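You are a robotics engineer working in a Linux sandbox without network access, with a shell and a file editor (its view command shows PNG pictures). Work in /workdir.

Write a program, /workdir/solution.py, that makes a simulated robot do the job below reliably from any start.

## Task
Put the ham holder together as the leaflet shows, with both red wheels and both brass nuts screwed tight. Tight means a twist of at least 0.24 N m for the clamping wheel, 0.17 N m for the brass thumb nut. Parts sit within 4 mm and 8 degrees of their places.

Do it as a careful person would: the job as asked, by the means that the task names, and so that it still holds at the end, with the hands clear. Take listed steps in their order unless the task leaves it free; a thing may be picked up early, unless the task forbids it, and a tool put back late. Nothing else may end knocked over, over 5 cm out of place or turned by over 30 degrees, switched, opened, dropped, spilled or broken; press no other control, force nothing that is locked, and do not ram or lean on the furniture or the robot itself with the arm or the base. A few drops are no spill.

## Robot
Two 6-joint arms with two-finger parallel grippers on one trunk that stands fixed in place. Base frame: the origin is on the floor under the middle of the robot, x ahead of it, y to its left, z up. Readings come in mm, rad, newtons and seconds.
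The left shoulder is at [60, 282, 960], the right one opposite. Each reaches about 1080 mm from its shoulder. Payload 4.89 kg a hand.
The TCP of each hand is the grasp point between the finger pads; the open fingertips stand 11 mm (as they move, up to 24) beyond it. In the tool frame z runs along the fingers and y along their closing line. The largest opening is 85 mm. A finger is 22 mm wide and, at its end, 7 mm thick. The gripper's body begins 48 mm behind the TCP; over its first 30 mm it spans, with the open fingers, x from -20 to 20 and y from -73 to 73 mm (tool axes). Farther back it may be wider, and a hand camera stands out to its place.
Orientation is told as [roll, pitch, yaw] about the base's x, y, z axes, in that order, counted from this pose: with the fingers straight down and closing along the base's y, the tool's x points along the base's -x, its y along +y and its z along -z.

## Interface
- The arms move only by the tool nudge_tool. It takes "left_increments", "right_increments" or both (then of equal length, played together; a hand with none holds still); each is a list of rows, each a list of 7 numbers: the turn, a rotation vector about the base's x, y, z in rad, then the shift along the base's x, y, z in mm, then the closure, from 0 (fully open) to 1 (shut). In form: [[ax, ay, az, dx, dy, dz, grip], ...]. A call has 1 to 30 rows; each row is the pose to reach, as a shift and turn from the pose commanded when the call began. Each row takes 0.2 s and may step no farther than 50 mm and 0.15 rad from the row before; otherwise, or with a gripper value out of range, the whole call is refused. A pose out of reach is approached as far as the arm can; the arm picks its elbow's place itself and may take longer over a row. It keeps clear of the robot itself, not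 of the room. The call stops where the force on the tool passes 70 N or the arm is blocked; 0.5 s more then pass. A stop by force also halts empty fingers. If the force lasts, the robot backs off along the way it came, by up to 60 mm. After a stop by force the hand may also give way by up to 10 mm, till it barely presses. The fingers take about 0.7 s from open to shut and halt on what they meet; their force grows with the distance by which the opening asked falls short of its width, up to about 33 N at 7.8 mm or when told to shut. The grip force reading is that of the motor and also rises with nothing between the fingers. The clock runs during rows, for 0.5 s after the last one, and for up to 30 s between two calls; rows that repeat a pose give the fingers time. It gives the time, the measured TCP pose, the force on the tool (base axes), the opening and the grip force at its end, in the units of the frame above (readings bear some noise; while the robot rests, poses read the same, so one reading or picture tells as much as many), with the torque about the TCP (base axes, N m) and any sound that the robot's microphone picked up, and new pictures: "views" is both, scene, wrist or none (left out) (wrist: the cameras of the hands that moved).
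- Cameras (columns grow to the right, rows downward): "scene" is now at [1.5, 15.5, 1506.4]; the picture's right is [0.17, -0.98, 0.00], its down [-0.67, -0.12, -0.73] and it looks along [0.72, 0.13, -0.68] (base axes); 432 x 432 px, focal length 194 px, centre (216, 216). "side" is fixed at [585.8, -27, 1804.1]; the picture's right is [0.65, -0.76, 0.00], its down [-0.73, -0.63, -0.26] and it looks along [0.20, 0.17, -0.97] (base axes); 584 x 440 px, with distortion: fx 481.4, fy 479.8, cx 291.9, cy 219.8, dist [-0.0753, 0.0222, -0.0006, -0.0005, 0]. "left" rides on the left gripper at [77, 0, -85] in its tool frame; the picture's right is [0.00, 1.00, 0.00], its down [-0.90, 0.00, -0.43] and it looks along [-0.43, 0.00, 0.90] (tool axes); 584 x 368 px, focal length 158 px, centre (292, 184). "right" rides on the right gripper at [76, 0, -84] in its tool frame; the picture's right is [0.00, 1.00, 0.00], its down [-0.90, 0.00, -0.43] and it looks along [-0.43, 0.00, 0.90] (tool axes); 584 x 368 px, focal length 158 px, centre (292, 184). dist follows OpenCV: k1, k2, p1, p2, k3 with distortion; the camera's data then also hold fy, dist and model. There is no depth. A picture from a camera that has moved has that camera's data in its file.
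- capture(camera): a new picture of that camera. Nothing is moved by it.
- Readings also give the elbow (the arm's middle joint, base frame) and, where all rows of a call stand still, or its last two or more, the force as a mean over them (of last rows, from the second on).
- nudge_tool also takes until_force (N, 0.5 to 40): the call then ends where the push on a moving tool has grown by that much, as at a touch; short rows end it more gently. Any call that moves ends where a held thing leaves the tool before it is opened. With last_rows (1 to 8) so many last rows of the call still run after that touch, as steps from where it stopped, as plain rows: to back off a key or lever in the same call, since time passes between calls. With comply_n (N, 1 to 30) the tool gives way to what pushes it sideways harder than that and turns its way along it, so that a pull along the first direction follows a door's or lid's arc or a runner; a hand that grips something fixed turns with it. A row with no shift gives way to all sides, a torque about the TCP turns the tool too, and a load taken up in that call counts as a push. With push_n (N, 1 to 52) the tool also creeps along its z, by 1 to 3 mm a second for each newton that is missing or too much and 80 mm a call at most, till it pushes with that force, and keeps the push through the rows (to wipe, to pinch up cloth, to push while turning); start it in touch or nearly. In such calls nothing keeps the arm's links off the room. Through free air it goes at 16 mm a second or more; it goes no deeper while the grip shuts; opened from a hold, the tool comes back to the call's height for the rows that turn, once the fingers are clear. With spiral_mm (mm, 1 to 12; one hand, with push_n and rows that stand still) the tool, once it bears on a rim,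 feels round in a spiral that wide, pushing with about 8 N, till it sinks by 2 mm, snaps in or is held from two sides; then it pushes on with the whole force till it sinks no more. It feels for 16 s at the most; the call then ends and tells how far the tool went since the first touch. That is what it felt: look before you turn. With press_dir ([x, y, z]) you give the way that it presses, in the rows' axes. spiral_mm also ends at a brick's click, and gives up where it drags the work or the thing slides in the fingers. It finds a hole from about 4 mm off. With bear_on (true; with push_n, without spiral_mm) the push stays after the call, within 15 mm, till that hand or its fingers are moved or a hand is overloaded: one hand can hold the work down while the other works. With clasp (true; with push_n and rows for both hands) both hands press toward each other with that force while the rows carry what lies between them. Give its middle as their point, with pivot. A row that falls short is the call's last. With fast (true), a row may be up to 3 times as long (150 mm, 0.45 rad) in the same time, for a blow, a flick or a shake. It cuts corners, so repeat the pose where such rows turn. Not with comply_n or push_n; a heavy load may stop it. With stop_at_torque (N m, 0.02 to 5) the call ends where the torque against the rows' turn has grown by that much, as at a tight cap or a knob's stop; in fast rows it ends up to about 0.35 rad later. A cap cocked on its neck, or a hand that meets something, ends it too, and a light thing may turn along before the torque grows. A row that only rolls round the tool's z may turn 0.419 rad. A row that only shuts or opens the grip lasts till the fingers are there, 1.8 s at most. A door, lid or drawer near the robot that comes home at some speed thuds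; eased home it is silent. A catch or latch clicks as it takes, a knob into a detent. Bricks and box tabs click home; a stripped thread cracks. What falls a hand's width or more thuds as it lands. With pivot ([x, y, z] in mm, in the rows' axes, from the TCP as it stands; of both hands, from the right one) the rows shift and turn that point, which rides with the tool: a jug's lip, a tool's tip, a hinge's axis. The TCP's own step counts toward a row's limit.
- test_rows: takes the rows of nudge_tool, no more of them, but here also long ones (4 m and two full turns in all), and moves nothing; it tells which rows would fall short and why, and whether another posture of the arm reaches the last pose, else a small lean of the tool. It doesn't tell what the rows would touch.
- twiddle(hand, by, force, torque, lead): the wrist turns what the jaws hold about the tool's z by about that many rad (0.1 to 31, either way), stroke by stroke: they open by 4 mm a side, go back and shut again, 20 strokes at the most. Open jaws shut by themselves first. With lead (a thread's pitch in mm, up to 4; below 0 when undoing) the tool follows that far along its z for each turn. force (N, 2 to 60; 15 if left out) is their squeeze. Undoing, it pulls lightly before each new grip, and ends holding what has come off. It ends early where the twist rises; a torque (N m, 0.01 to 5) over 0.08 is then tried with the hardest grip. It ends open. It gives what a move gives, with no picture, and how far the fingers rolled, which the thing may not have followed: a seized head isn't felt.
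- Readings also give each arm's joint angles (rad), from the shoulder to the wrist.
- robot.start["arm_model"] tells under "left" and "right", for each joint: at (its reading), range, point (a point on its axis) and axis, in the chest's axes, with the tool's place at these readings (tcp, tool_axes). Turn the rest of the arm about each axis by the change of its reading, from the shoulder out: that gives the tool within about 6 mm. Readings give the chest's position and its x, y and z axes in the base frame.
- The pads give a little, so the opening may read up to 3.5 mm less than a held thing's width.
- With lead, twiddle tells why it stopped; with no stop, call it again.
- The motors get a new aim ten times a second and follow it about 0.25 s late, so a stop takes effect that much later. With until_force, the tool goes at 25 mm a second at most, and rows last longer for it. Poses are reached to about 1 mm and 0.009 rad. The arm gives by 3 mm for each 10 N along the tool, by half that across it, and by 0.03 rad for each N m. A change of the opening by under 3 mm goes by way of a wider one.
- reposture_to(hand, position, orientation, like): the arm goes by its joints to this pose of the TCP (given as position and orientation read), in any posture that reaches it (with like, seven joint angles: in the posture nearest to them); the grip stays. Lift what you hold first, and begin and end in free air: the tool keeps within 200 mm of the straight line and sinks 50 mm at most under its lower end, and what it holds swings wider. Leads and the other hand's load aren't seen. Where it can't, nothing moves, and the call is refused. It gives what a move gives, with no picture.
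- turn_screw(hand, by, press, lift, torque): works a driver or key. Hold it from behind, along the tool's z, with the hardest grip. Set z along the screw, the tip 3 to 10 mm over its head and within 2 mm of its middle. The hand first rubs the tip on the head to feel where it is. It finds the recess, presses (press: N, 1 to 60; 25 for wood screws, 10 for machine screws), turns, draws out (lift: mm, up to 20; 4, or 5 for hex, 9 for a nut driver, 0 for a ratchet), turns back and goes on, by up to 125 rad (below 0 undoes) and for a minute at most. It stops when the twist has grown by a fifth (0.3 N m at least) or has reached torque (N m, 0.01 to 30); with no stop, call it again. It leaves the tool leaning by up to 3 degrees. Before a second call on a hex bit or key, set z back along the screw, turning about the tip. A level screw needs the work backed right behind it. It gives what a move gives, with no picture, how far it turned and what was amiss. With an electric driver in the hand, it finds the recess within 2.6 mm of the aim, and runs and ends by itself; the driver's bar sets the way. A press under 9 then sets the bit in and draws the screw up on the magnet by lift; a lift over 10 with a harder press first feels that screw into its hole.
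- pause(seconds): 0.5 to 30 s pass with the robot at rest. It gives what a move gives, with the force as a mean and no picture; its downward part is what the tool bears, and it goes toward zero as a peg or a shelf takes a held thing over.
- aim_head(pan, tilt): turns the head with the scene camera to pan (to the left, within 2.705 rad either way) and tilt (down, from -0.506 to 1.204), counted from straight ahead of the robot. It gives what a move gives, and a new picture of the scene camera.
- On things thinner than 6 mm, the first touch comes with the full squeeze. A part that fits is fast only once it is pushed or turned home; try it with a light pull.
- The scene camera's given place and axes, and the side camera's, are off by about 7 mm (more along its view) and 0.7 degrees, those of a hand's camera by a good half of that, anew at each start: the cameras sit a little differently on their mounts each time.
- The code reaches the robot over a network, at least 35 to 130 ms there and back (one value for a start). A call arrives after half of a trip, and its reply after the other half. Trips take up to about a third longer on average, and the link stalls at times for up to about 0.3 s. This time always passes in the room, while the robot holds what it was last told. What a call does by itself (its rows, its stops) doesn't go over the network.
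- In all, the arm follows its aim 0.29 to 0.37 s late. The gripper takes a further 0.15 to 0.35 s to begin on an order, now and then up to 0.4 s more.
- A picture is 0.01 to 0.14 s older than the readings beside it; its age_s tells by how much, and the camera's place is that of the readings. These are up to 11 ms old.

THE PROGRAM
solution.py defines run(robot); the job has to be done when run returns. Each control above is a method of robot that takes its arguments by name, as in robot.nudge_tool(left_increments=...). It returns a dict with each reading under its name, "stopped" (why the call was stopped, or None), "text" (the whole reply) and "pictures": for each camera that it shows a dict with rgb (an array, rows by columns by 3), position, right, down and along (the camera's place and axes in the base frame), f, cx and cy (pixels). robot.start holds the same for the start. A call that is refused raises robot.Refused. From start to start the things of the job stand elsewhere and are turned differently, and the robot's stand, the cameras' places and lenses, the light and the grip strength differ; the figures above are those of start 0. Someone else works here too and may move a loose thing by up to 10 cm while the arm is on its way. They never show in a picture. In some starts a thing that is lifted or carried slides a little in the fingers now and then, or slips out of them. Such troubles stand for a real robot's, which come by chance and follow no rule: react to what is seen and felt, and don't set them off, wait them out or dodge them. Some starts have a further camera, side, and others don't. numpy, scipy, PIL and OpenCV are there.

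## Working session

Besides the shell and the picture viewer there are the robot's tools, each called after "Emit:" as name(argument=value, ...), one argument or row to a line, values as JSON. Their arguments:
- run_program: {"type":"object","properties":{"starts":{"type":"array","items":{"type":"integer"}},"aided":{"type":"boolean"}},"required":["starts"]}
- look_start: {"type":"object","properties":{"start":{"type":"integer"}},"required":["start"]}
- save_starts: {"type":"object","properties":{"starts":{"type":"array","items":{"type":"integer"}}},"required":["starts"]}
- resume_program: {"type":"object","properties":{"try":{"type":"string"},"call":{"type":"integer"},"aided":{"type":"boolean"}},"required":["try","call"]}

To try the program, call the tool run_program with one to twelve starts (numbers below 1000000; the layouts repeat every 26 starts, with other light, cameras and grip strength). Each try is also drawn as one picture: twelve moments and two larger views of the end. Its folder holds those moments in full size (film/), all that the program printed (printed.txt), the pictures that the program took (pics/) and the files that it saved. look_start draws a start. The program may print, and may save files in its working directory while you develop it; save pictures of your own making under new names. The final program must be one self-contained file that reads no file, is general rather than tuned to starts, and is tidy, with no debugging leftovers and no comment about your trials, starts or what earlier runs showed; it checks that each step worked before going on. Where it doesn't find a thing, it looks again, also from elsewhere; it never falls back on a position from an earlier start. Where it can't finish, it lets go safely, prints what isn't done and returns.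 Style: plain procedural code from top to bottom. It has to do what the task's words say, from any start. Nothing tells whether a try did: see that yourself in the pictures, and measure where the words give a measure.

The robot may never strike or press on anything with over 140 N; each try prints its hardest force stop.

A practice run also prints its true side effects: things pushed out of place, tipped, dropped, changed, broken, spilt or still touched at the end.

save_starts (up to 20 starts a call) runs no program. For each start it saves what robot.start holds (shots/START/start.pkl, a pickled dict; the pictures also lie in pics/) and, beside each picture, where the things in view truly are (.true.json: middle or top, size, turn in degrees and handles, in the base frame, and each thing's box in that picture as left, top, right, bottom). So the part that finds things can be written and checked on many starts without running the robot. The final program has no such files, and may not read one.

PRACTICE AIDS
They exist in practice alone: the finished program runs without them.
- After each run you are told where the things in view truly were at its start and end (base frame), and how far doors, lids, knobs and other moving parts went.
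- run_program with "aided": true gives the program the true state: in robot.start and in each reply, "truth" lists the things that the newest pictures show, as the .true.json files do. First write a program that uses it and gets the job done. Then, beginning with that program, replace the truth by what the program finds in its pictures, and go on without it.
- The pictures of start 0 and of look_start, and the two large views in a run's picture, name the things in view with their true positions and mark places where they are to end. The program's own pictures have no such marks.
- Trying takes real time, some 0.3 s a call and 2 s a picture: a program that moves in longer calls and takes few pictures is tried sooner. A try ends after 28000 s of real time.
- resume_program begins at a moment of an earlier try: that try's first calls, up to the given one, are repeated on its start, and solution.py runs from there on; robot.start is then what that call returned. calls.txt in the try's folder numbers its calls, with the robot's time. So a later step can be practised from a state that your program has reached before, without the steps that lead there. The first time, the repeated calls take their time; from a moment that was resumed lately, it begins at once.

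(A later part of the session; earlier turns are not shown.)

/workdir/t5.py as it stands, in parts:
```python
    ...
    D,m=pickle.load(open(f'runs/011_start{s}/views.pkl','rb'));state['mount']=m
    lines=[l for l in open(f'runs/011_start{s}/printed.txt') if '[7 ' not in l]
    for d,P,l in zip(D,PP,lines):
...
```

```bash
cd /workdir && grep -E "UNDO" runs/041_start*/trace.txt | cut -c1-330; echo; sed -n '/^46[3-9] /p;/^47[0-4] /p' runs/039_start12/calls.log | cut -c1-330; grep ">>" runs/039_start12/trace.txt | tail -5 | cut -c1-300
```

```text
runs/041_start13/trace.txt:[167 t=311 r=428] UNDO 0.24 tightened 0.45 before -0.09 stopped True 0.09 0.05 time_s: 310.9 left_position: [863.4, 561.0, 797.0] left_orientation: [0.0, 0.001, 1.413] left_ft_force: [0.2, -1.0, -0.6] left_torque: [-0.03, 0.02, 0.05] left_finger_gap: 33.8 left_grip_force: 25.8 left_joint angles: [-0.33
runs/041_start13/trace.txt:[188 t=341 r=474] UNDO 0.3 tightened 0.44 before 0.07 stopped True 0.01 0.04 time_s: 341.2 left_position: [863.0, 560.4, 797.8] left_orientation: [-0.005, 0.002, 2.539] left_ft_force: [-0.4, 0.3, -0.1] left_torque: [0.01, 0.03, 0.04] left_finger_gap: 33.7 left_grip_force: 25.6 left_joint angles: [-0.33
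runs/041_start13/trace.txt:[210 t=373 r=521] UNDO 0.2 tightened 0.47 before 0.0 stopped True 0.0 -0.03 time_s: 373.0 left_position: [862.2, 561.2, 799.3] left_orientation: [0.005, 0.002, 2.529] left_ft_force: [-0.6, -0.7, -0.1] left_torque: [0.01, -0.01, -0.03] left_finger_gap: 33.1 left_grip_force: 25.8 left_joint angles: [-0.3
runs/041_start13/trace.txt:[233 t=406 r=573] UNDO 0.24 tightened 0.47 before -0.1 stopped True 0.0 -0.01 time_s: 406.5 left_position: [862.4, 560.1, 797.2] left_orientation: [-0.002, -0.007, 2.525] left_ft_force: [-2.0, -0.8, 0.6] left_torque: [0.05, -0.04, -0.01] left_finger_gap: 33.3 left_grip_force: 25.6 left_joint angles: [-
runs/041_start13/trace.txt:[255 t=442 r=633] UNDO 0.35 tightened 0.56 before 0.03 stopped False 0.11 -0.01 time_s: 441.7 left_position: [863.3, 559.5, 798.2] left_orientation: [-0.005, 0.007, 2.622] left_ft_force: [-0.4, 0.0, 3.2] left_torque: [-0.02, 0.02, -0.01] left_finger_gap: 33.4 left_grip_force: 25.5 left_joint angles: [-
runs/041_start13/trace.txt:[273 t=468 r=673] UNDO 0.3 tightened 0.54 before 0.03 stopped True 0.01 0.05 time_s: 467.8 left_position: [863.1, 559.5, 799.1] left_orientation: [0.002, 0.005, 2.513] left_ft_force: [-0.3, 0.7, -0.6] left_torque: [0.06, 0.0, 0.05] left_finger_gap: 33.4 left_grip_force: 25.6 left_joint angles: [-0.339,
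runs/041_start15/trace.txt:[145 t=262 r=382] UNDO 0.24 tightened 0.58 before 0.06 stopped True 0.01 0.02 time_s: 262.4 left_position: [848.6, 597.4, 800.0] left_orientation: [0.002, 0.003, 2.084] left_ft_force: [0.8, 0.2, -0.1] left_torque: [-0.03, 0.02, 0.02] left_finger_gap: 33.3 left_grip_force: 29.1 left_joint angles: [-0.38
runs/041_start15/trace.txt:[164 t=289 r=424] UNDO 0.3 tightened 0.66 before 0.04 stopped True 0.01 -0.03 time_s: 289.3 left_position: [847.1, 598.6, 800.5] left_orientation: [0.005, -0.003, 2.59] left_ft_force: [1.1, 0.3, -0.6] left_torque: [0.01, 0.03, -0.03] left_finger_gap: 33.6 left_grip_force: 28.3 left_joint angles: [-0.38
runs/041_start15/trace.txt:[183 t=316 r=459] UNDO 0.2 tightened 0.59 before 0.04 stopped True 0.0 -0.02 time_s: 315.5 left_position: [847.6, 597.7, 799.6] left_orientation: [-0.004, -0.004, 2.595] left_ft_force: [-0.9, 0.8, 0.3] left_torque: [0.02, 0.0, -0.02] left_finger_gap: 33.3 left_grip_force: 28.6 left_joint angles: [-0.38
runs/041_start15/trace.txt:[200 t=340 r=493] UNDO 0.24 tightened 0.45 before 0.0 stopped True 0.0 0.01 time_s: 339.6 left_position: [846.7, 598.5, 799.0] left_orientation: [0.005, 0.004, 2.62] left_ft_force: [-0.3, 0.7, 0.0] left_torque: [0.01, -0.01, 0.01] left_finger_gap: 32.9 left_grip_force: 28.8 left_joint angles: [-0.391, 
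runs/041_start15/trace.txt:[218 t=369 r=533] UNDO 0.35 tightened 0.59 before 0.07 stopped False 0.12 -0.05 time_s: 368.7 left_position: [848.2, 597.3, 800.4] left_orientation: [0.005, -0.002, 2.705] left_ft_force: [3.4, 1.1, 0.3] left_torque: [-0.32, 0.04, -0.05] left_finger_gap: 33.5 left_grip_force: 28.7 left_joint angles: [-0
runs/041_start15/trace.txt:[234 t=392 r=568] UNDO 0.3 tightened 0.45 before 0.06 stopped True 0.01 0.01 time_s: 391.9 left_position: [847.2, 597.8, 799.2] left_orientation: [0.0, 0.007, 2.606] left_ft_force: [-1.0, -1.1, -0.5] left_torque: [0.0, -0.04, 0.01] left_finger_gap: 33.5 left_grip_force: 28.5 left_joint angles: [-0.391,

464 861.5 nudge l n=4 [  0.01   0.    -0.    -0.48  -1.05 -14.31   1.  ] {'until_force': 4} -> [ 693.3 -126.1  777.8] [ 51.91  -0.17 -63.71] F[ 0.3 -0.2 -0.4] T[-0.01  0.02 -0.01] gap 14.6 33.0 
465 863.5 nudge l n=6 [-0.    0.   -0.    0.12 -0.15 -8.71  1.  ] {'until_force': 3} -> [ 693.9 -126.1  773. ] [ 51.68  -0.17 -63.71] F[ 0.  -0.4 -0.5] T[ 0.01 -0.02 -0.04] gap 14.6 33.2 stopped in row 6 (left hand): the force on the tool changed by as much
466 865.2 nudge l n=2 [0.   0.   0.   0.   0.   0.   0.71] {} -> [ 693.9 -126.1  773. ] [ 51.68  -0.17 -63.71] F[-0.1  0.1 -0.3] T[ 0.02 -0.01  0.03] gap 25.5 0.0 
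467 866.5 nudge l n=3 [ -0.     0.     0.   -24.65 -12.1   21.7    0.71] {} -> [ 669.2 -137.8  794.2] [ 51.68  -0.17 -63.71] F[-0.1 -0.9 -0.7] T[0.03 0.01 0.01] gap 25.5 0.0 
469 867.9 nudge l n=21 [  -0.8     0.5     1.03 -129.2   567.8   225.13    0.71] {} -> [ 670.  -138.4  852. ] [ 51.39  -0.23 -63.71] F[-0.4  0.6  0.9] T[ 0.02 -0.01  0.03] gap 25.5 0.1 
470 870.3 nudge l n=6 [ -0.     0.    -0.   -28.07 -13.75  24.96   0.71] {'until_force': 10} -> [ 641.1 -151.9  876.3] [ 51.39  -0.23 -63.71] F[-0.1  0.3  0.3] T[ 0.01 -0.01 -0.02] gap 25.5 0.1 
471 871.4 nudge l n=19 [  -0.8     0.5     1.03 -101.1   581.9   143.03    0.71] {} -> [ 641.  -152.   887.6] [ 51.39  -0.23 -63.71] F[-0.4  0.1  0.2] T[-0.01  0.   -0.02] gap 25.5 0.0 
472 873.7 nudge l n=6 [ -0.     0.    -0.   -28.07 -13.75  24.96   0.71] {'until_force': 10} -> [ 613.4 -165.8  912. ] [ 51.39  -0.23 -63.71] F[-0.4  0.   0.8] T[0.   0.01 0.01] gap 25.5 0.1 
473 874.7 nudge l n=19 [ -0.8    0.5    1.03 -73.4  595.8  107.33   0.71] {} -> [ 612.8 -165.6  931.3] [ 51.68  -0.4  -64.11] F[0.7 0.6 0. ] T[-0.03 -0.1  -0.06] gap 25.5 0.1 
474 876.1 nudge l n=5 [ -0.     0.    -0.   -28.31 -13.54  24.8    0.71] {'until_force': 10} -> [ 609.8 -166.3  933.8] [ 51.62  -0.23 -63.71] F[ 1.4  2.6 -2. ] T[ 0.03 -0.07 -0.01] gap 25.5 0.0 
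```

```bash
cd /workdir && tail -22 runs/041_start23/trace.txt | cut -c1-250; cat x13.py
```

```text
     >> nudge_tool {} | stopped in row 12 (left hand): the held thing left the tool; the commanded pose is now the measured one
[64 t=114 r=133] TROUBLE cradle: it has slipped out of the fingers
[64 t=114 r=133] cradle
[72 t=128 r=156]   search cradle [0.   0.6  0.58 0.5  0.53 0.54 0.37 0.56 0.75] [902.45 355.48 738.97] [904.33 353.39 767.25] [  7.22 -95.25]
[78 t=150 r=170]   review holder 0.59
[78 t=150 r=177]   search cradle [0.   0.63 0.62 0.54 0.54 0.4  0.35 0.83 0.52 0.82] [904.33 353.39 767.25] [903.65 353.73 767.7 ] [  7.45 -95.19]
[80 t=160 r=184]   seen 0.88 [ 0.01  0.22 -0.  ] 0.96
[85 t=167 r=192]   gap 40.0 23.1 [-0.2 -0.3  7.2]
[86 t=167 r=193]   in fingers 0.88 [ 0.26  0.54 -0.  ] 0.13
Traceback (most recent call last):
  File "solution.py", line 1965, in run
    for job in STEPS[:3]: do_step(job)
                          ~~~~~~~^^^^^
  File "solution.py", line 1866, in do_step
    return fit_part(job)
  File "solution.py", line 1820, in fit_part
    slide_down(own, job)
    ~~~~~~~~~~^^^^^^^^^^
  File "solution.py", line 1561, in slide_down
    height, push = height_of(own, job), felt("left") - own["weighs"]
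                                                       ~~~^^^^^^^^^^
KeyError: 'weighs'
plain_run=run;real_travel=travel;real_find=find_again
RNG={}
def travel(hand,goal,opening=None):
    own=load_of(hand);rng=RNG['r']
    if own and not own.get('dropped') and not pitch_of(own['kind'],own['taken_at']) and length((own['T']-own['taken_at'])[:3,3])<3 and rng.random()<(0.3 if own['kind'] in('post','dowel') else 0.55):
        own['dropped']=True
        corners=free_way(hand,goal,float(reading(hand,'finger_gap')));here=hand_pose(hand)
        poses=[drawn_in(hand,H) for H in way([here,*corners],30)][:rng.integers(5,13)]
        a=rng.uniform(0,7);t=rng.choice([0,.15,.3]);n=len(poses)
        for k in range(1,4):
            if n>4: poses[n-4+k]=poses[n-4+k]@pose(turn=(t*k/3*np.cos(a),t*k/3*np.sin(a),0))
        g=1-(own['gap']+14)/FULL_GAP
        rows=[[*turn_of(T@inv(here)).tolist(),*(T-here)[:3,3].tolist(),1.0 if k<n-2 else g] for k,T in enumerate(poses)]
        try: rep=state['robot'].nudge_tool(**{hand+'_increments':rows})
        except state['robot'].Refused: return real_travel(hand,goal,opening)
        state['readings'].update(rep);state['grip'][hand]=g;set_opening(hand,own['gap']+14)
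        T=hand_pose(hand)@own['in_hand'];trace('INDUCED',own['kind'],T[:3,3].round(),t)
        own.update(hand=None,astray=True,T=flat(*T[:2,3],state['table'],heading_of(T)))
        raise Trouble('induced drop')
    return real_travel(hand,goal,opening)
def find_again(own,needed=True):
    try: real_find(own,needed)
    finally: trace('FOUND',own['kind'],own['astray'],round(np.degrees(tilt_of(own['T']))),middle_of(own).round(),truth_of(own['kind'],middle_of(own)))
def undo_test():
    for job in STEPS[::-1]:
        own=things[job['name']]
        if not job['pitch'] or not own['fitted']: continue
        g=own['grasp'];cloud=obstacles(own)
        H=max((flat(*place_of(job)[:3,3],y)@flat(0,0,g['hold'][2,3]) for y in np.arange(-1.5,1.6,.3)),key=lambda H:min(room('left',H,g['opening'],cloud),8)-abs(yaw_of(H)))
        travel('left',H@g['back'],g['opening']);move('left',H,step=8,until_force=5);home_in('left',H,.7);set_opening('left',0)
        tw=[felt('left')[5]]
        for k in range(14):
            roll(0.03);tw.append(np.mean([felt('left')[5] for _ in range(2)]))
        trace('UNDO',job['name'],own['twist'],np.array(tw))
        set_opening('left',g['opening']);move('left',drawn_in('left',hand_pose('left')@g['back']),step=15)
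def run(robot):
    RNG['r']=np.random.default_rng(int(abs(robot.start['left_ft_force'][0]*1000+robot.start['left_position'][0]*10))+SEED)
    try:
        plain_run(Spy(robot));undo_test()
    except Exception as e:
        import traceback;traceback.print_exc(file=TRACE);print('FAILED',repr(e))
    finally: dump();TRACE.flush()
SEED=0
def truth_of(kind,near):
    ts=[t for t in (DEV['truth'] or []) if KIND.get(t['name'])==kind]
    if not ts: return None
    t=min(ts,key=lambda t:length(np.array(t['centre'][:2])-near[:2]));return np.array(t['centre']),t['foot_top_z']
```

```bash
cd /workdir && cat show.py; for s in 14 17; do echo "=== $s"; awk '/INDUCED/{n=NR} {l[NR]=$0} END{for(i=n;i<=NR && i<n+42;i++)print l[i]}' runs/039_start$s/trace.txt | cut -c1-210; done
```

```text
"""show.py run idx... : overlay of the state *after* fit (things at next capture not known) """
exec(open('dev.py').read())
def load_views(run):
    D,m=pickle.load(open(glob.glob('/workdir/runs/%03d_%s/views.pkl'%(int(run.split('s')[0]),'start'+run.split('s')[1] if 's' in run else '*'))[0],'rb'));state['mount']=m
    return D
def view_of(d,setup=True):
    if setup:
        things.clear();things.update(pickle.loads(d['things']));state['correction'],state['table']=pickle.loads(d['cal'])
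    p=dict(d['pic'],rgb=cv2.imdecode(np.frombuffer(d['png'],np.uint8),-1))
    return make_view(d['cam'],p,d['gap'])
if __name__=='__main__':
    D=load_views(sys.argv[1]);ns=[int(a) for a in sys.argv[2:] if a.isdigit()];print([d['n'] for d in D])
    full='full' in sys.argv;ims=[]
    for d in D:
        if d['n'] in ns:
            v=view_of(d);k=2 if full else 3
            im=overlay(v,k) if 'raw' not in sys.argv else cv2.resize(v['rgb'].astype(np.uint8)[...,::-1],None,fx=k,fy=k,interpolation=cv2.INTER_CUBIC)
            im=np.ascontiguousarray(im if full else im[100*k:310*k,192*k:392*k]);cv2.putText(im,str(d['n']),(5,25),0,.9,(255,255,255),2);ims.append(im)
    c=(2 if len(ims)>2 else 1) if full else 3
    while len(ims)%c and len(ims)>c: ims.append(ims[0]*0)
    im=np.vstack([np.hstack(ims[i:i+c]) for i in range(0,len(ims),c)])
    if im.shape[1]>1900: im=cv2.resize(im,None,fx=.75,fy=.75,interpolation=cv2.INTER_AREA)
    cv2.imwrite('v/a.png',im)
=== 14
[271 t=523 r=1063] INDUCED dowel [662. 328. 874.] 0.15
[271 t=523 r=1063] TROUBLE dowel: induced drop
[271 t=523 r=1063] dowel
[278 t=534 r=1086]   search dowel [0.   0.54 0.58 0.56 0.51] [661.98 328.13 739.75] [790.62 200.29 739.75] [  0. 180.]
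[284 t=550 r=1115]   search dowel [0.   0.07 0.5  0.2  0.7  0.51] [661.98 328.13 739.75] [989.34 145.7  785.84] [ 90.   -92.97]
[284 t=550 r=1115] FOUND dowel False 90 [989. 130. 786.] (array([ 178., -149.,   52.]), [44.0, 59.0])
[284 t=550 r=1116]  shift left [989.34 145.7 ] [898.83 153.98] [90.  0.]
[286 t=558 r=1128]   seen 0.35 [13.74 -0.03  0.  ] 0.0
[286 t=558 r=1128] TROUBLE dowel: it is not where it was
[286 t=558 r=1128] dowel
[293 t=570 r=1152]   search dowel [ 0.    0.    0.48 -0.08  0.5   0.53] [989.34 145.7  785.84] [1080.43   34.68  747.25] [   3.78 -179.98]
[299 t=584 r=1182]   search dowel [0.   0.   0.35 0.17 0.6  0.48] [989.34 145.7  785.84] [1111.61   89.77  769.61] [  0.   166.82]
[325 t=627 r=1262]   search dowel [0.   0.39 0.57 0.46 0.52 0.58] [989.34 145.7  785.84] [ 764.42 -432.34  752.63] [ 20.53 132.05]
[332 t=646 r=1293]   search dowel [0.   0.   0.   0.06 0.06 0.09] [989.34 145.7  785.84] [ 612.3  -316.88  747.76] [   3.32 -179.68]
[332 t=646 r=1293] FOUND dowel True 90 [989. 130. 786.] (array([ 178., -149.,   52.]), [44.0, 59.0])
[332 t=646 r=1293] TROUBLE dowel: the dowel is nowhere to be seen
[332 t=646 r=1293] dowel
[340 t=664 r=1315]   search dowel [0.   0.   0.46 0.5  0.52] [989.34 145.7  785.84] [1081.04   35.8   746.21] [  3.33 179.32]
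[346 t=679 r=1333]   search dowel [0.   0.   0.37 0.17 0.58 0.65] [989.34 145.7  785.84] [1082.7    92.36  767.65] [8.78 4.13]
[346 t=679 r=1333] FOUND dowel False 9 [1085.   93.  783.] (array([ 178., -149.,   52.]), [44.0, 59.0])
[346 t=679 r=1334] TROUBLE dowel: neither hand can get at it
[346 t=679 r=1334] dowel
[353 t=698 r=1362]   search dowel [0.   0.   0.4  0.41 0.55 0.55] [1082.7    92.36  767.65] [1077.23  134.8   757.68] [  0.   179.51]
[359 t=716 r=1385]   search dowel [0.   0.   0.62 0.32 0.61 0.77] [1082.7    92.36  767.65] [1061.79  150.1   769.35] [ 49.84 161.01]
[359 t=716 r=1385] FOUND dowel False 50 [1050.  154.  780.] (array([ 178., -149.,   52.]), [44.0, 59.0])
[359 t=716 r=1385] TROUBLE dowel: neither hand can get at it
[359 t=716 r=1385] dowel
[366 t=736 r=1404]   search dowel [0.   0.   0.46 0.11 0.51 0.53] [1061.79  150.1   769.35] [1073.76  142.11  767.05] [  28.39 -154.93]
[372 t=751 r=1422]   search dowel [0.   0.   0.49 0.1  0.57 0.62] [1061.79  150.1   769.35] [1064.12  321.21  776.82] [  43.59 -165.13]
[398 t=794 r=1473]   search dowel [0.   0.39 0.51 0.34 0.49 0.55] [1061.79  150.1   769.35] [1062.37  137.68  772.7 ] [ 35.52 152.99]
[404 t=811 r=1494]   search dowel [0.   0.   0.49 0.14 0.54 0.51] [1061.79  150.1   769.35] [1060.73  303.51  781.68] [90.   86.51]
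[404 t=811 r=1494] FOUND dowel True 50 [1050.  154.  780.] (array([ 178., -149.,   52.]), [44.0, 59.0])
[404 t=811 r=1494] TROUBLE dowel: the dowel is nowhere to be seen
[404 t=811 r=1494] dowel
[411 t=831 r=1513]   search dowel [0.   0.   0.47 0.1  0.51 0.56] [1061.79  150.1   769.35] [1088.12   20.03  766.6 ] [  41.45 -145.35]
[417 t=845 r=1530]   search dowel [0.   0.   0.35 0.44 0.7  0.77] [1061.79  150.1   769.35] [1078.45   40.21  767.23] [  6.07 179.72]
[417 t=845 r=1530] FOUND dowel False 6 [1079.   39.  783.] (array([ 178., -149.,   52.]), [44.0, 59.0])
[417 t=845 r=1532] TROUBLE dowel: neither hand can get at it
[417 t=845 r=1532] dowel
[424 t=865 r=1549]   search dowel [0.   0.   0.34 0.62 0.39 0.49] [1078.45   40.21  767.23] [1094.84   29.04  755.57] [ 19.73 171.12]
[430 t=878 r=1566]   search dowel [0.   0.   0.39 0.67 0.65 0.65] [1078.45   40.21  767.23] [1113.78   29.36  748.87] [  31.96 -179.93]
[430 t=878 r=1566] FOUND dowel False 32 [1105.   29.  762.] (array([ 178., -149.,   52.]), [44.0, 59.0])
=== 17
[44 t=78 r=146] INDUCED dish [925. 332. 820.] 0.3
[44 t=78 r=146] TROUBLE dish: induced drop
[44 t=78 r=146] dish
[51 t=90 r=167]   search dish [0.   0.43 0.44 0.44 0.45 0.47 0.46 0.74 0.83 0.92] [925.36 332.09 739.07] [924.72 331.06 768.36] [  5.37 179.92]
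[57 t=103 r=188]   search dish [0.   0.38 0.49 0.48 0.48 0.41 0.35 0.56 0.8  0.6  0.85] [924.72 331.06 768.36] [924.61 331.15 768.48] [  5.24 178.25]
[57 t=103 r=188] FOUND dish False 5 [925. 331. 777.] (array([925., 331., 778.]), [763.0, 793.0])
[59 t=109 r=199]   seen 0.88 [-0.18  0.36  0.  ] 0.89
[71 t=120 r=216]   gap 0.2 27.0 [-0.5  0.2  1. ]
[71 t=120 r=216] TROUBLE dish: the fingers did not get it
[71 t=120 r=216] dish
[80 t=139 r=243]   search dish [0.   0.42 0.45 0.44 0.44 0.47 0.47 0.76 0.85 0.83 0.9 ] [924.43 331.52 768.48] [924.74 331.12 768.45] [   5.29 -178.48]
[86 t=152 r=262]   search dish [0.   0.41 0.46 0.49 0.49 0.45 0.39 0.57 0.81 0.63 0.85] [924.74 331.12 768.45] [924.62 331.06 768.43] [   5.11 -179.86]
[86 t=152 r=262] FOUND dish False 5 [925. 331. 777.] (array([925., 331., 778.]), [763.0, 793.0])
[88 t=158 r=270]   seen 0.87 [-0.42  0.49  0.  ] 0.87
[100 t=170 r=287]   gap 0.0 24.4 [ 0.3  0.3 -0.1]
[100 t=170 r=287] TROUBLE dish: the fingers did not get it
[100 t=170 r=287] dish
[109 t=189 r=314]   search dish [0.   0.44 0.44 0.45 0.48 0.47 0.46 0.71 0.84 0.82 0.9 ] [924.2  331.55 768.43] [924.65 331.04 768.4 ] [  5.27 178.2 ]
[115 t=202 r=335]   search dish [0.   0.36 0.46 0.49 0.48 0.4  0.37 0.56 0.81 0.63 0.85] [924.65 331.04 768.4 ] [924.67 331.05 768.59] [  5.32 179.52]
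[115 t=202 r=335] FOUND dish False 5 [925. 331. 777.] (array([925., 331., 778.]), [763.0, 793.0])
[117 t=208 r=343]   seen 0.87 [-0.11  0.04 -0.  ] 0.88
[129 t=219 r=358]   gap 0.1 24.4 [0.8 0.2 0.2]
[129 t=219 r=358] TROUBLE dish: the fingers did not get it
[129 t=219 r=358] dish
[138 t=238 r=385]   search dish [0.   0.4  0.43 0.44 0.47 0.47 0.45 0.72 0.83 0.79 0.89] [924.57 331.1  768.59] [924.77 331.01 768.55] [  5.05 179.61]
[144 t=251 r=405]   search dish [0.   0.36 0.4  0.49 0.49 0.39 0.39 0.55 0.81 0.62 0.85] [924.77 331.01 768.55] [924.79 331.09 768.57] [   5.33 -179.53]
[144 t=251 r=405] FOUND dish False 5 [926. 331. 777.] (array([925., 331., 778.]), [763.0, 793.0])
[146 t=257 r=413]   seen 0.86 [-0.28  0.22  0.  ] 0.87
[158 t=269 r=429]   gap 0.0 26.6 [ 0.1 -0.2 -0.9]
[158 t=269 r=429] TROUBLE dish: the fingers did not get it
[158 t=269 r=429] dish
[167 t=288 r=459]   search dish [0.   0.4  0.43 0.43 0.48 0.47 0.45 0.78 0.84 0.81 0.89] [924.51 331.31 768.58] [924.91 331.03 768.11] [   4.89 -175.65]
[173 t=300 r=480]   search dish [0.   0.38 0.48 0.49 0.48 0.4  0.4  0.56 0.81 0.63 0.85] [924.91 331.03 768.11] [924.69 330.93 768.31] [  5.23 179.59]
[173 t=300 r=480] FOUND dish False 5 [925. 331. 777.] (array([925., 331., 778.]), [763.0, 793.0])
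[175 t=306 r=488]   seen 0.88 [0.05 0.72 0.  ] 0.88
[187 t=318 r=502]   gap 0.0 26.5 [ 0.7 -0.6  0.2]
[187 t=318 r=502] TROUBLE dish: the fingers did not get it
[187 t=318 r=502] dish
[196 t=337 r=526]   search dish [0.   0.41 0.44 0.44 0.47 0.47 0.46 0.74 0.85] [924.74 331.65 768.31] [924.71 330.99 768.54] [   5.27 -178.3 ]
[202 t=348 r=544]   search dish [0.   0.37 0.42 0.48 0.48 0.44 0.39 0.57 0.81 0.65 0.85] [924.71 330.99 768.54] [924.89 331.1  768.35] [   5.02 -179.2 ]
[202 t=348 r=544] FOUND dish False 5 [926. 331. 777.] (array([925., 331., 778.]), [763.0, 793.0])
[204 t=354 r=551]   seen 0.86 [-0.19 -0.12 -0.  ] 0.86
```

```bash
cd /workdir && sed -n '/^5[89] /p;/^6[0-9] /p;/^7[01] /p' runs/039_start17/calls.log | cut -c1-230; sed -n '/^2[0-9] /p;/^3[0-9] /p;/^4[0-3] /p' runs/039_start17/calls.log | tail -14| cut -c1-230; python3 show.py 39s17 57 59 >/dev/null
```

```text
58 108.8 nudge l n=19 [  0.37   0.74  -1.95 -35.52 -54.48 -13.22   0.85] {} -> [889.9 251.4 825.8] [ -30.19   -4.7  -171.49] F[-0.5  0.7  0.5] T[ 0.02  0.03 -0.01] gap 12.4 0.1 
60 110.1 nudge l n=6 [-0.    0.   -0.   52.28 -8.22 -0.92  0.85] {} -> [897.4 250.7 824.9] [ -30.14   -4.47 -171.49] F[-0.6 -0.1 -1. ] T[-0.01  0.01 -0.02] gap 12.4 0.1 
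61 111.0 nudge l n=5 [ 0.   -0.    0.   44.78 -7.52 -0.02  0.85] {} -> [898.3 250.6 825. ] [ -30.02   -4.3  -171.6 ] F[-0.3 -0.2  0.3] T[0.01 0.01 0.02] gap 12.4 0.0 
62 111.8 nudge l n=5 [ 0.01  0.01 -0.   43.88 -7.42 -0.12  0.85] {} -> [899.8 250.8 825.1] [ -29.97   -4.18 -171.77] F[-0.7  0.5  0.9] T[-0.03  0.02 -0.03] gap 12.4 0.0 
63 112.7 nudge l n=5 [ 0.01  0.01  0.   42.38 -7.62 -0.22  0.85] {} -> [900.4 251.2 824.9] [ -29.91   -4.07 -171.89] F[-0.4 -0.4  0.6] T[ 0.02 -0.05  0.01] gap 12.4 0.0 
64 113.6 nudge l n=5 [ 0.01  0.01  0.   41.78 -8.02 -0.02  0.85] {} -> [901.4 251.5 824.9] [ -29.79   -3.9  -171.89] F[-0.2  1.1 -0.3] T[ 0.04 -0.01 -0.02] gap 12.4 0.1 
65 114.5 nudge l n=6 [  0.01   0.02   0.    35.74   8.83 -30.11   0.85] {'until_force': 5} -> [902.7 251.8 822.6] [ -29.79   -3.78 -172.  ] F[ 0.2 -0.8  0.4] T[0.01 0.   0.  ] gap 12.4 0.2 
66 115.4 nudge l n=5 [  0.01   0.02   0.01  34.44   8.53 -27.81   0.85] {} -> [903.4 253.2 820.6] [ -29.79   -3.78 -172.  ] F[-0.3  0.4  1.2] T[-0.01  0.01 -0.01] gap 12.4 0.3 
67 116.2 nudge l n=5 [  0.01   0.02   0.01  33.74   7.13 -25.81   0.85] {} -> [904.7 254.3 818.4] [ -29.68   -3.61 -172.12] F[-0.4  0.2  0. ] T[ 0.01  0.02 -0.03] gap 12.4 0.1 
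68 117.1 nudge l n=5 [  0.01   0.02   0.01  32.44   6.03 -23.61   0.85] {} -> [906.2 254.4 816.3] [ -29.62   -3.5  -172.17] F[ 0.4 -0.2  0.8] T[ 0.    0.02 -0.01] gap 12.4 0.1 
69 118.0 nudge l n=4 [  0.01   0.02   0.01  30.94   5.93 -21.51   0.85] {} -> [906.9 255.9 815.3] [ -29.62   -3.5  -172.17] F[ 0.6  0.2 -0.2] T[0.   0.01 0.  ] gap 12.4 0.1 
70 118.9 nudge l n=4 [  0.01   0.02   0.01  30.24   4.43 -20.51   0.85] {} -> [907.8 255.8 812.9] [ -29.62   -3.38 -172.29] F[0.3 1.1 0.9] T[0.   0.01 0.  ] gap 12.4 0.1 
71 120.4 nudge l n=2 [0. 0. 0. 0. 0. 0. 1.] {} -> [907.9 255.8 812.9] [ -29.62   -3.32 -172.29] F[-0.5  0.2  1. ] T[ 0.01 -0.01  0.03] gap 0.2 27.0 
24 33.3 nudge l n=9 [   0.09    0.23    0.94 -148.4   120.4     0.5     0.  ] {} -> [781.5 620.7 960.9] [ 10.89 -13.46  50.19] F[-0.5  0.   0.5] T[-0.01  0.    0.01] gap 85.1 0.0 
25 34.4 pause l n=1 [0 0 0 0 0 0 0] {'seconds': 0.5} -> [781.7 620.4 960.6] [ 11.12 -13.52  50.08] F[ 0.4 -0.1  0. ] T[ 0.02 -0.01  0.02] gap 85.1 0.0 
27 47.5 nudge l n=14 [  -0.05   -0.2     1.28  -92.51 -281.78 -116.65    0.  ] {} -> [687.6 338.8 843.2] [  0.   -11.29 126.34] F[0.5 0.7 0.2] T[ 0.01 -0.02 -0.02] gap 85.1 0.0 
28 48.6 pause l n=1 [0 0 0 0 0 0 0] {'seconds': 0.5} -> [687.5 339.  843.3] [ -0.11 -11.17 126.28] F[ 0.  -0.3 -1.1] T[0.   0.   0.01] gap 85.1 0.1 
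30 53.2 nudge l n=19 [  0.01  -0.    -2.2   65.23 -32.72   0.65   0.  ] {} -> [753.5 306.6 843.8] [ -0.11 -11.29  -0.23] F[0.6 0.2 0. ] T[0.   0.01 0.  ] gap 85.1 0.2 
31 54.3 pause l n=1 [0 0 0 0 0 0 0] {'seconds': 0.5} -> [753.3 306.3 844.2] [ -0.11 -11.4   -0.11] F[-0.1  0.4  0. ] T[-0.01 -0.01  0.01] gap 85.1 0.1 
33 58.9 nudge l n=19 [ -0.    -0.    -2.2  -64.11 -32.36  -0.25   0.  ] {} -> [689.9 273.5 843.7] [   0.11  -11.52 -125.82] F[-0.2 -0.9 -0.1] T[0.02 0.02 0.01] gap 85.1 0.0 
34 60.0 pause l n=1 [0 0 0 0 0 0 0] {'seconds': 0.5} -> [690.1 273.5 843.6] [   0.11  -11.52 -125.82] F[-0.4 -0.1 -0.4] T[ 0.    0.02 -0.01] gap 85.1 0.2 
36 67.7 nudge l n=22 [ -0.13   0.66   2.29 235.84 342.54 -44.36   0.85] {} -> [925.2 615.7 800.5] [-28.42  -0.23  11.97] F[ 0.  -0.5  0.3] T[-0.01  0.05  0.04] gap 12.8 0.1 
38 70.0 nudge l n=5 [  0.01   0.01  -0.     3.95 -16.46 -32.14   0.85] {'until_force': 5} -> [928.8 600.1 767. ] [-27.79   0.29  11.97] F[-0.6  0.   0.2] T[ 0.02  0.   -0.03] gap 12.8 0.1 
39 70.9 nudge l n=1 [-0.   -0.   -0.    0.35 -0.86  1.36  0.85] {} -> [930.1 599.2 769.3] [-27.79   0.23  11.97] F[-0.4  0.4  0.4] T[ 0.02  0.04 -0.01] gap 12.8 0.0 
40 71.8 nudge l n=1 [ 0.    0.    0.   -0.95  0.04 -0.94  0.85] {} -> [928.7 599.  768.1] [-27.79   0.23  11.97] F[ 0.5  0.  -0.2] T[0.03 0.02 0.02] gap 12.8 0.1 
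41 73.4 nudge l n=2 [0. 0. 0. 0. 0. 0. 1.] {} -> [928.7 599.  768.4] [-27.9    0.4   12.09] F[ 0.9 -1.1  2.5] T[-0.07  0.08  0.07] gap 3.6 28.7 
43 77.1 nudge l n=11 [  -0.2    -0.21    0.17  -32.81 -197.35   62.99    0.79] {} -> [896.1 401.  830.8] [-42.28  -7.68  22.4 ] F[-0.4 -0.6  0.6] T[-0.02 -0.01  0.  ] gap 18.3 0.0 
```

View /workdir/v/a.png

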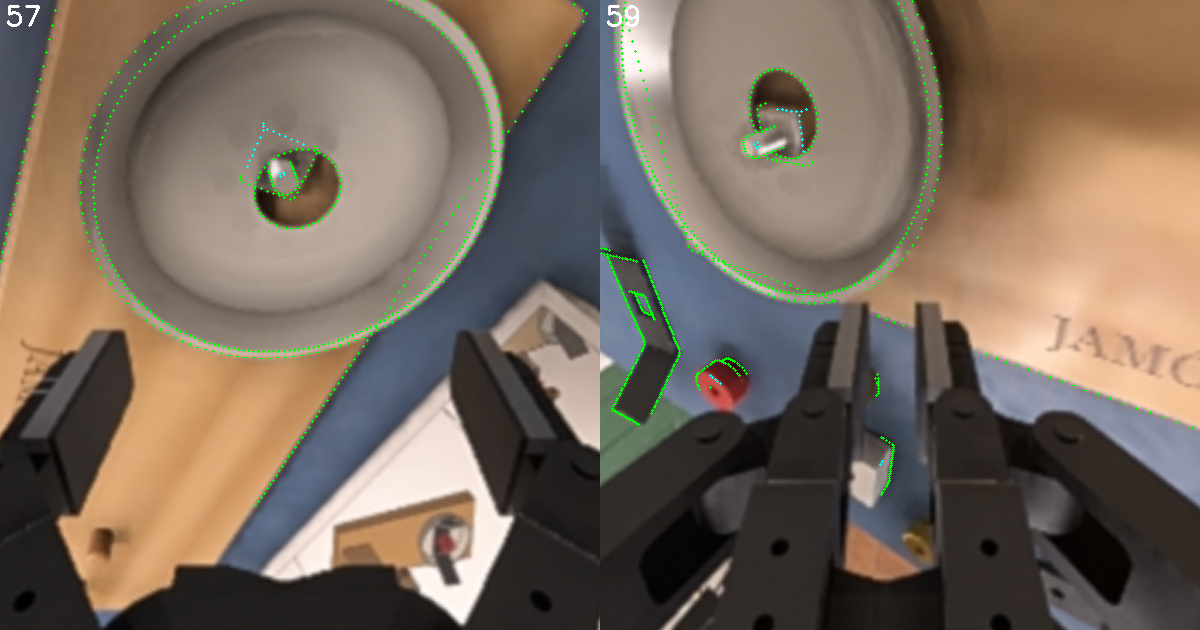

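```bash
cd /workdir && for s in 20 21 22; do echo "=== $s"; awk '/INDUCED/{n=NR} {l[NR]=$0} END{for(i=n;i<=NR && i<n+34;i++)print l[i]}' runs/039_start$s/trace.txt | cut -c1-190; done; cat t20.py
```

```text
=== 20
[100 t=166 r=385] INDUCED wheel [764. 395. 813.] 0.3
[100 t=166 r=385] TROUBLE wheel 1: induced drop
[100 t=166 r=385] wheel 1
[107 t=178 r=403]   review holder 0.56
[107 t=178 r=408]   search wheel [0.   0.78 0.64 0.68] [764.38 394.64 739.96] [775.08 438.5  759.96] [180. 180.]
[113 t=194 r=452]   search wheel [0.   0.8  0.62 0.52 0.6 ] [775.08 438.5  759.96] [777.68 427.69 751.95] [ 61.88 116.84]
[113 t=194 r=452] FOUND wheel False 62 [774. 436. 757.] (array([774., 436., 757.]), [732.0, 781.0])
[113 t=194 r=455] TROUBLE wheel 1: neither hand can get at it
[113 t=194 r=455] wheel 1
[120 t=220 r=495]   search wheel [0.   0.81 0.69 0.66 0.69] [777.68 427.69 751.95] [777.96 428.11 751.95] [ 61.88 121.85]
[126 t=236 r=531]   search wheel [0.   0.83 0.83 0.53 0.64] [777.96 428.11 751.95] [777.15 428.55 750.75] [ 56.53 116.49]
[126 t=236 r=531] FOUND wheel False 57 [773. 436. 756.] (array([774., 436., 757.]), [732.0, 781.0])
[126 t=236 r=534] TROUBLE wheel 1: neither hand can get at it
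[126 t=236 r=534] wheel 1
[133 t=261 r=572]   search wheel [0.   0.8  0.68 0.66 0.71] [777.15 428.55 750.75] [777.89 427.96 751.95] [ 61.88 120.77]
[139 t=277 r=602]   search wheel [0.   0.8  0.8  0.56 0.67] [777.89 427.96 751.95] [777.17 428.54 751.42] [ 56.61 117.81]
[139 t=277 r=602] FOUND wheel False 57 [773. 436. 757.] (array([774., 436., 757.]), [732.0, 781.0])
[139 t=277 r=607] TROUBLE wheel 1: neither hand can get at it
[139 t=277 r=607] wheel 1
[146 t=302 r=645]   search wheel [0.   0.79 0.7  0.66 0.7 ] [777.17 428.54 751.42] [777.6  427.79 751.95] [ 61.88 119.42]
[152 t=318 r=682]   search wheel [0.   0.81 0.82 0.54 0.63] [777.6  427.79 751.95] [777.58 428.72 750.93] [ 56.31 118.31]
[152 t=318 r=682] FOUND wheel False 56 [774. 436. 756.] (array([774., 436., 757.]), [732.0, 781.0])
[152 t=318 r=693] TROUBLE wheel 1: neither hand can get at it
[152 t=318 r=693] wheel 1
[159 t=349 r=733]   search wheel [0.   0.8  0.72 0.67 0.7 ] [777.58 428.72 750.93] [778.19 428.41 751.95] [ 61.88 123.53]
[165 t=365 r=762]   search wheel [0.   0.82 0.81 0.54 0.62] [778.19 428.41 751.95] [777.75 427.76 751.95] [ 61.88 117.28]
[165 t=365 r=762] FOUND wheel False 62 [774. 436. 757.] (array([774., 436., 757.]), [732.0, 781.0])
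[165 t=365 r=765] TROUBLE wheel 1: neither hand can get at it
[165 t=365 r=765] wheel 1
[172 t=387 r=799]   search wheel [0.   0.8  0.68 0.67 0.7 ] [777.75 427.76 751.95] [778.35 428.33 751.95] [ 61.88 123.84]
[178 t=404 r=831]   search wheel [0.   0.82 0.82 0.54 0.62] [778.35 428.33 751.95] [777.05 428.59 751.42] [ 56.46 117.  ]
[178 t=404 r=831] FOUND wheel False 56 [773. 436. 757.] (array([774., 436., 757.]), [732.0, 781.0])
[178 t=404 r=835] TROUBLE wheel 1: neither hand can get at it
[178 t=404 r=835] wheel 1
=== 21
[685 t=1246 r=2088] INDUCED nut [658. 216. 910.] 0.3
[685 t=1246 r=2088] TROUBLE nut 2: induced drop
[685 t=1246 r=2088] nut 2
[692 t=1258 r=2101]   search nut [0.   0.85 0.79 0.41] [658.23 216.47 739.31] [912.84 201.96 751.41] [  90.   -169.63]
[698 t=1273 r=2115]   search nut [0.   0.92] [912.84 201.96 751.41] [909.48 199.59 755.31] [180. 180.]
[698 t=1273 r=2116] FOUND nut False 180 [909. 200. 747.] (array([909., 199., 748.]), [740.0, 756.0])
[698 t=1273 r=2119]  shift left [909.48 199.59] [826. 202.] [150.   0.]
[700 t=1280 r=2124]   seen 0.9 [ 0.48  0.27 -0.  ] 0.66
[702 t=1284 r=2128]   gap 24.4 37.0 [0.4 1.  2.2]
[703 t=1284 r=2129]   in fingers 0.85 [ 1.08  0.53 -0.  ] -0.0
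     >> nudge_tool {} | stopped in row 14 (left hand): the held thing left the tool; the commanded pose is now the measured one
[704 t=1287 r=2133] TROUBLE nut 2: it has slipped out of the fingers
[704 t=1287 r=2133] nut 2
[712 t=1302 r=2151]   search nut [ 0.    0.78 -0.08  0.64  0.24] [858.62 194.12 739.31] [819.8  278.9  755.31] [ 180. -180.]
[718 t=1318 r=2166]   search nut [0.   0.88] [819.8  278.9  755.31] [820.06 278.94 755.31] [ 180. -180.]
[718 t=1318 r=2166] FOUND nut False 180 [820. 279. 747.] (array([820., 278., 748.]), [740.0, 756.0])
[718 t=1318 r=2169]  shift left [820.06 278.94] [786.   234.93] [145.   0.]
[721 t=1329 r=2177]   seen 0.92 [-0.81  0.13 -0.  ] 0.68
[723 t=1333 r=2180]   gap 24.3 36.1 [0.2 0.1 1.8]
[724 t=1333 r=2181]   in fingers 0.74 [-0.89  1.47 -0.  ] -0.0
[726 t=1337 r=2187]   hold 0.85 [ 0.06 -0.19] free 0.86 0.11 [ 0.   -0.22  0.18] -0.0 24.3 -1.3
[728 t=1341 r=2191]   down [ 0.01  0.13 -1.47]
[737 t=1355 r=2210]   search nut [0.   0.74 0.02 0.58 0.46] [786.01 235.06 751.41] [786.74 236.24 751.41] [ 90.   -62.99]
[743 t=1370 r=2231]   search nut [0.   0.81 0.75 0.42 0.31] [786.74 236.24 751.41] [786.09 236.07 751.41] [ 90.   -60.11]
[743 t=1370 r=2231] FOUND nut False 90 [790. 229. 751.] (array([790., 229., 752.]), [736.0, 769.0])
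[743 t=1370 r=2236]  shift left [786.09 236.07] [790. 228.] [55.  0.]
[745 t=1388 r=2247]   seen 0.92 [-1.07  0.67 -0.  ] 0.78
[748 t=1393 r=2251]   gap 24.4 36.7 [0.6 0.2 0.1]
[749 t=1393 r=2252]   in fingers 0.76 [ 0.03  0.55 -0.  ] -2.57
[751 t=1397 r=2259]   hold 0.87 [ 0.42 -0.3 ] free 0.88 0.74 [ 0.   -0.31  1.23] -0.0 24.4 0.49
[753 t=1401 r=2263]   down [-0.23  0.14 -0.61]
[762 t=1414 r=2276]   search nut [0.   0.86] [789.77 228.14 739.31] [789.72 228.5  739.31] [  0. 180.]
[768 t=1427 r=2289]   search nut [0.   0.91] [789.72 228.5  739.31] [789.39 228.52 739.31] [  0. 180.]
[768 t=1427 r=2289] FOUND nut False 0 [789. 229. 747.] (array([789., 228., 748.]), [740.0, 756.0])
=== 22
[189 t=355 r=762] INDUCED post [855. 197. 937.] 0.15
[189 t=355 r=762] TROUBLE post: induced drop
[189 t=355 r=762] post
[195 t=364 r=777]   review bar 0.34
[195 t=364 r=777]   review nut 0.0
[195 t=364 r=786]   search post [0.   0.37 0.32 0.47] [854.63 197.46 739.52] [792.94 173.46 808.32] [ 84.51 -12.57]
[195 t=364 r=786]   search bar [0.   0.52] [739.88  88.77 739.52] [734.09  77.02 739.52] [  0.   174.56]
[195 t=364 r=786]   search nut [0.   0.32] [672.09 176.31 739.52] [1234.83  -21.84  739.52] [  0. 180.]
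[201 t=384 r=823]   search post [0.   0.44 0.12 0.29 0.51] [854.63 197.46 739.52] [593.86 237.9  827.65] [ 70.97 -65.15]
[201 t=384 r=824]   search bar [0.   0.48] [739.88  88.77 739.52] [734.14  77.42 739.52] [  0.   174.46]
[201 t=384 r=824]   search nut [0. 0.] [672.09 176.31 739.52] [672.09 176.31 739.52] [ 0.   10.34]
[227 t=431 r=911]   search post [0.   0.39 0.09 0.37 0.46] [854.63 197.46 739.52] [762.35 186.71 793.44] [ 94.19 -12.23]
[227 t=431 r=911]   search bar [0.   0.61] [739.88  88.77 739.52] [734.45  77.26 739.52] [  0.   174.62]
[227 t=431 r=911]   search nut [0. 0.] [672.09 176.31 739.52] [672.09 176.31 739.52] [ 0.   10.34]
[233 t=463 r=957]   search post [0.   0.48 0.3  0.33 0.42] [854.63 197.46 739.52] [1000.66   64.71  784.52] [90.   93.07]
[233 t=463 r=957]   search bar [0.   0.59] [739.88  88.77 739.52] [734.16  77.15 739.52] [  0.  174.3]
[233 t=463 r=957]   search nut [0. 0.] [672.09 176.31 739.52] [672.09 176.31 739.52] [ 0.   10.34]
[233 t=463 r=957] FOUND post True 0 [855. 197. 795.] (array([709., 174., 771.]), [740.0, 802.0])
[233 t=463 r=957] TROUBLE post: the post is nowhere to be seen
[233 t=463 r=957] post
[240 t=487 r=993]   search post [0.   0.38 0.1  0.33 0.52] [854.63 197.46 739.52] [684.2  196.4  825.52] [ 97.64 166.21]
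[240 t=487 r=993]   search bar [0.   0.51] [739.88  88.77 739.52] [734.2   76.84 739.52] [  0.  174.5]
[240 t=487 r=993]   search nut [0.   0.29] [672.09 176.31 739.52] [1235.28  -22.78  739.52] [  0. 180.]
[246 t=507 r=1025]   search post [0.   0.44 0.15 0.29 0.4 ] [854.63 197.46 739.52] [1002.1   174.8   784.52] [90.   93.07]
[246 t=507 r=1026]   search bar [0.   0.48] [739.88  88.77 739.52] [734.06  77.4  739.52] [  0.   174.49]
[246 t=507 r=1026]   search nut [0. 0.] [672.09 176.31 739.52] [672.09 176.31 739.52] [ 0.   10.34]
[272 t=553 r=1113]   search post [0.   0.39 0.05 0.35 0.45] [854.63 197.46 739.52] [762.18 186.67 793.64] [ 94.21 167.79]
[272 t=553 r=1113]   search bar [0.   0.61] [739.88  88.77 739.52] [734.4   77.14 739.52] [  0.   174.51]
[272 t=553 r=1113]   search nut [0.   0.18] [672.09 176.31 739.52] [1225.24    7.42  739.52] [   0. -180.]
[278 t=587 r=1163]   search post [0.   0.5  0.32 0.34 0.43] [854.63 197.46 739.52] [1002.77   64.28  784.52] [90.  93.2]
[278 t=587 r=1163]   search bar [0.   0.59] [739.88  88.77 739.52] [734.27  76.72 739.52] [  0.   174.31]
[278 t=587 r=1163]   search nut [0.   0.27] [672.09 176.31 739.52] [1142.89    8.26  739.52] [  0. 180.]
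[278 t=587 r=1163] FOUND post True 0 [855. 197. 795.] (array([709., 174., 771.]), [740.0, 802.0])
[278 t=587 r=1163] TROUBLE post: the post is nowhere to be seen
import os
os.environ['OMP_NUM_THREADS']='1';os.environ['OPENBLAS_NUM_THREADS']='1'
exec(open('show.py').read().split("if __name__")[0])
def load_case(run,n):
    global D
    D=load_views(run)
    st,th,_=pickle.load(open(glob.glob('runs/%03d_start%s/cp_0.pkl'%(int(run.split('s')[0]),run.split('s')[1]))[0],'rb'));state.update(st)
    d=[d for d in D if d['n']>n][0];v=view_of(d)
    for o in things.values(): o.setdefault('glimpse',None);o['tried']=[(t[0]['take'] if isinstance(t[0],dict) else t[0],t[1]) for t in o['tried']]
    return v
def top_plot(own=None,H=None,k=2):
    im=np.full((1400*k//2,800*k//2,3),255,np.uint8)
    f=lambda p:np.int32(np.c_[(p[:,0]-520),(900-p[:,1])]*k/2)
    for o in things.values():
        for s in SHAPES[o['kind']]['solids']:
            cv2.polylines(im,[cv2.convexHull(f(moved(o['T'],s)))],True,(0,0,255) if o is own else (0,0,0),1)
    return im
CASES=[('36s1',81,'nut 1'),('36s1',171,'wheel 1'),('36s1',268,'bar'),('36s1',356,'dowel'),('36s1',465,'nut 2'),('36s1',566,'saddle'),('36s15',661,'dowel')]
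job=dict(on='board',place=flat(BOSS_X,0,60),entry=10)
if __name__=='__main__':
  ims=[]
  for run,n,name in CASES:
    load_case(run,n);own=things[name];kind=own['kind'];pitch=pitch_of(kind,own['T'])
    grasps = righting_grasps(kind, pitch) if pitch else SHIFTING_GRASPS[kind]
    cloud=obstacles(own)
    print(run,name,round(pitch,2),middle_of(own),np.degrees([tilt_of(own['T']),heading_of(own['T'])]),len(grasps),[len(usable_grasps(h,own,own['T'],grasps,cloud)) for h in HANDS],'near',round(distance_to(own['T'],SHAPES[kind],cloud),1))
    t0=time.time()
    try: h,c,T=plan_shift(own,job);print('   plan',h,np.degrees([tilt_of(own['T']@c['hold']),tilt_of(T@c['hold']),tilt_of(T)]),T[:3,3],round(time.time()-t0,1))
    except Trouble as e: print('   NONE',round(time.time()-t0,1))
    im=top_plot(own,k=4);c=np.int32([(middle_of(own)[0]-520)*2,(900-middle_of(own)[1])*2]);im=cv2.copyMakeBorder(im,220,220,220,220,0,value=(200,200,200));ims.append(im[c[1]:c[1]+440,c[0]:c[0]+440])
  while len(ims)%4: ims.append(ims[0]*0)
  cv2.imwrite('v/a.png',np.vstack([np.hstack(ims[i:i+4]) for i in range(0,len(ims),4)]))
```

```bash
cd /workdir && python3 show.py 39s20 120 126 >/dev/null; cp v/a.png v/b.png; python3 show.py 39s22 195 201 raw full; grep -c "slipped out" runs/03[0-9]_start*/printed.txt | grep -v ":0" | wc -l; for r in 031 032 033 034 035 037; do grep -H "slipped out" runs/${r}_start*/printed.txt 2>/dev/null; done | sed 's/printed.txt//;s/: it has.*//' | tr '\n' ' '
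```

```text
[4, 7, 10, 14, 17, 20, 23, 26, 29, 32, 35, 37, 43, 49, 52, 55, 58, 61, 63, 67, 70, 78, 80, 85, 88, 96, 98, 102, 104, 106, 108, 110, 113, 115, 119, 122, 162, 165, 170, 172, 177, 181, 183, 187, 192, 195, 198, 201, 205, 208, 211, 215, 218, 221, 224, 227, 230, 233, 237, 240, 243, 246, 250, 253, 256, 260, 263, 266, 269, 272, 275, 278, 282, 285, 288, 291, 295, 298, 301, 305, 308, 311, 314, 317, 320, 323, 327, 330, 333, 336, 340, 343, 346, 350, 353, 356, 359, 362, 365, 368, 372, 375, 378, 381, 385, 388, 391, 395, 398, 401, 404, 407, 410, 413, 417, 420, 423, 426, 430, 433, 436, 440, 443, 446, 449, 452, 455, 458, 462, 465, 468, 471, 475, 478, 481, 485, 488, 491, 494, 497, 500, 503]
15
runs/032_start7/:arm runs/032_start7/:arm runs/034_start12/:post runs/035_start15/:saddle runs/035_start17/:bar runs/035_start18/:nut 1 runs/035_start19/:arm runs/035_start21/:dish runs/035_start21/:nut 1 runs/035_start24/:saddle runs/037_start28/:cradle runs/037_start32/:dish runs/037_start37/:post 
```

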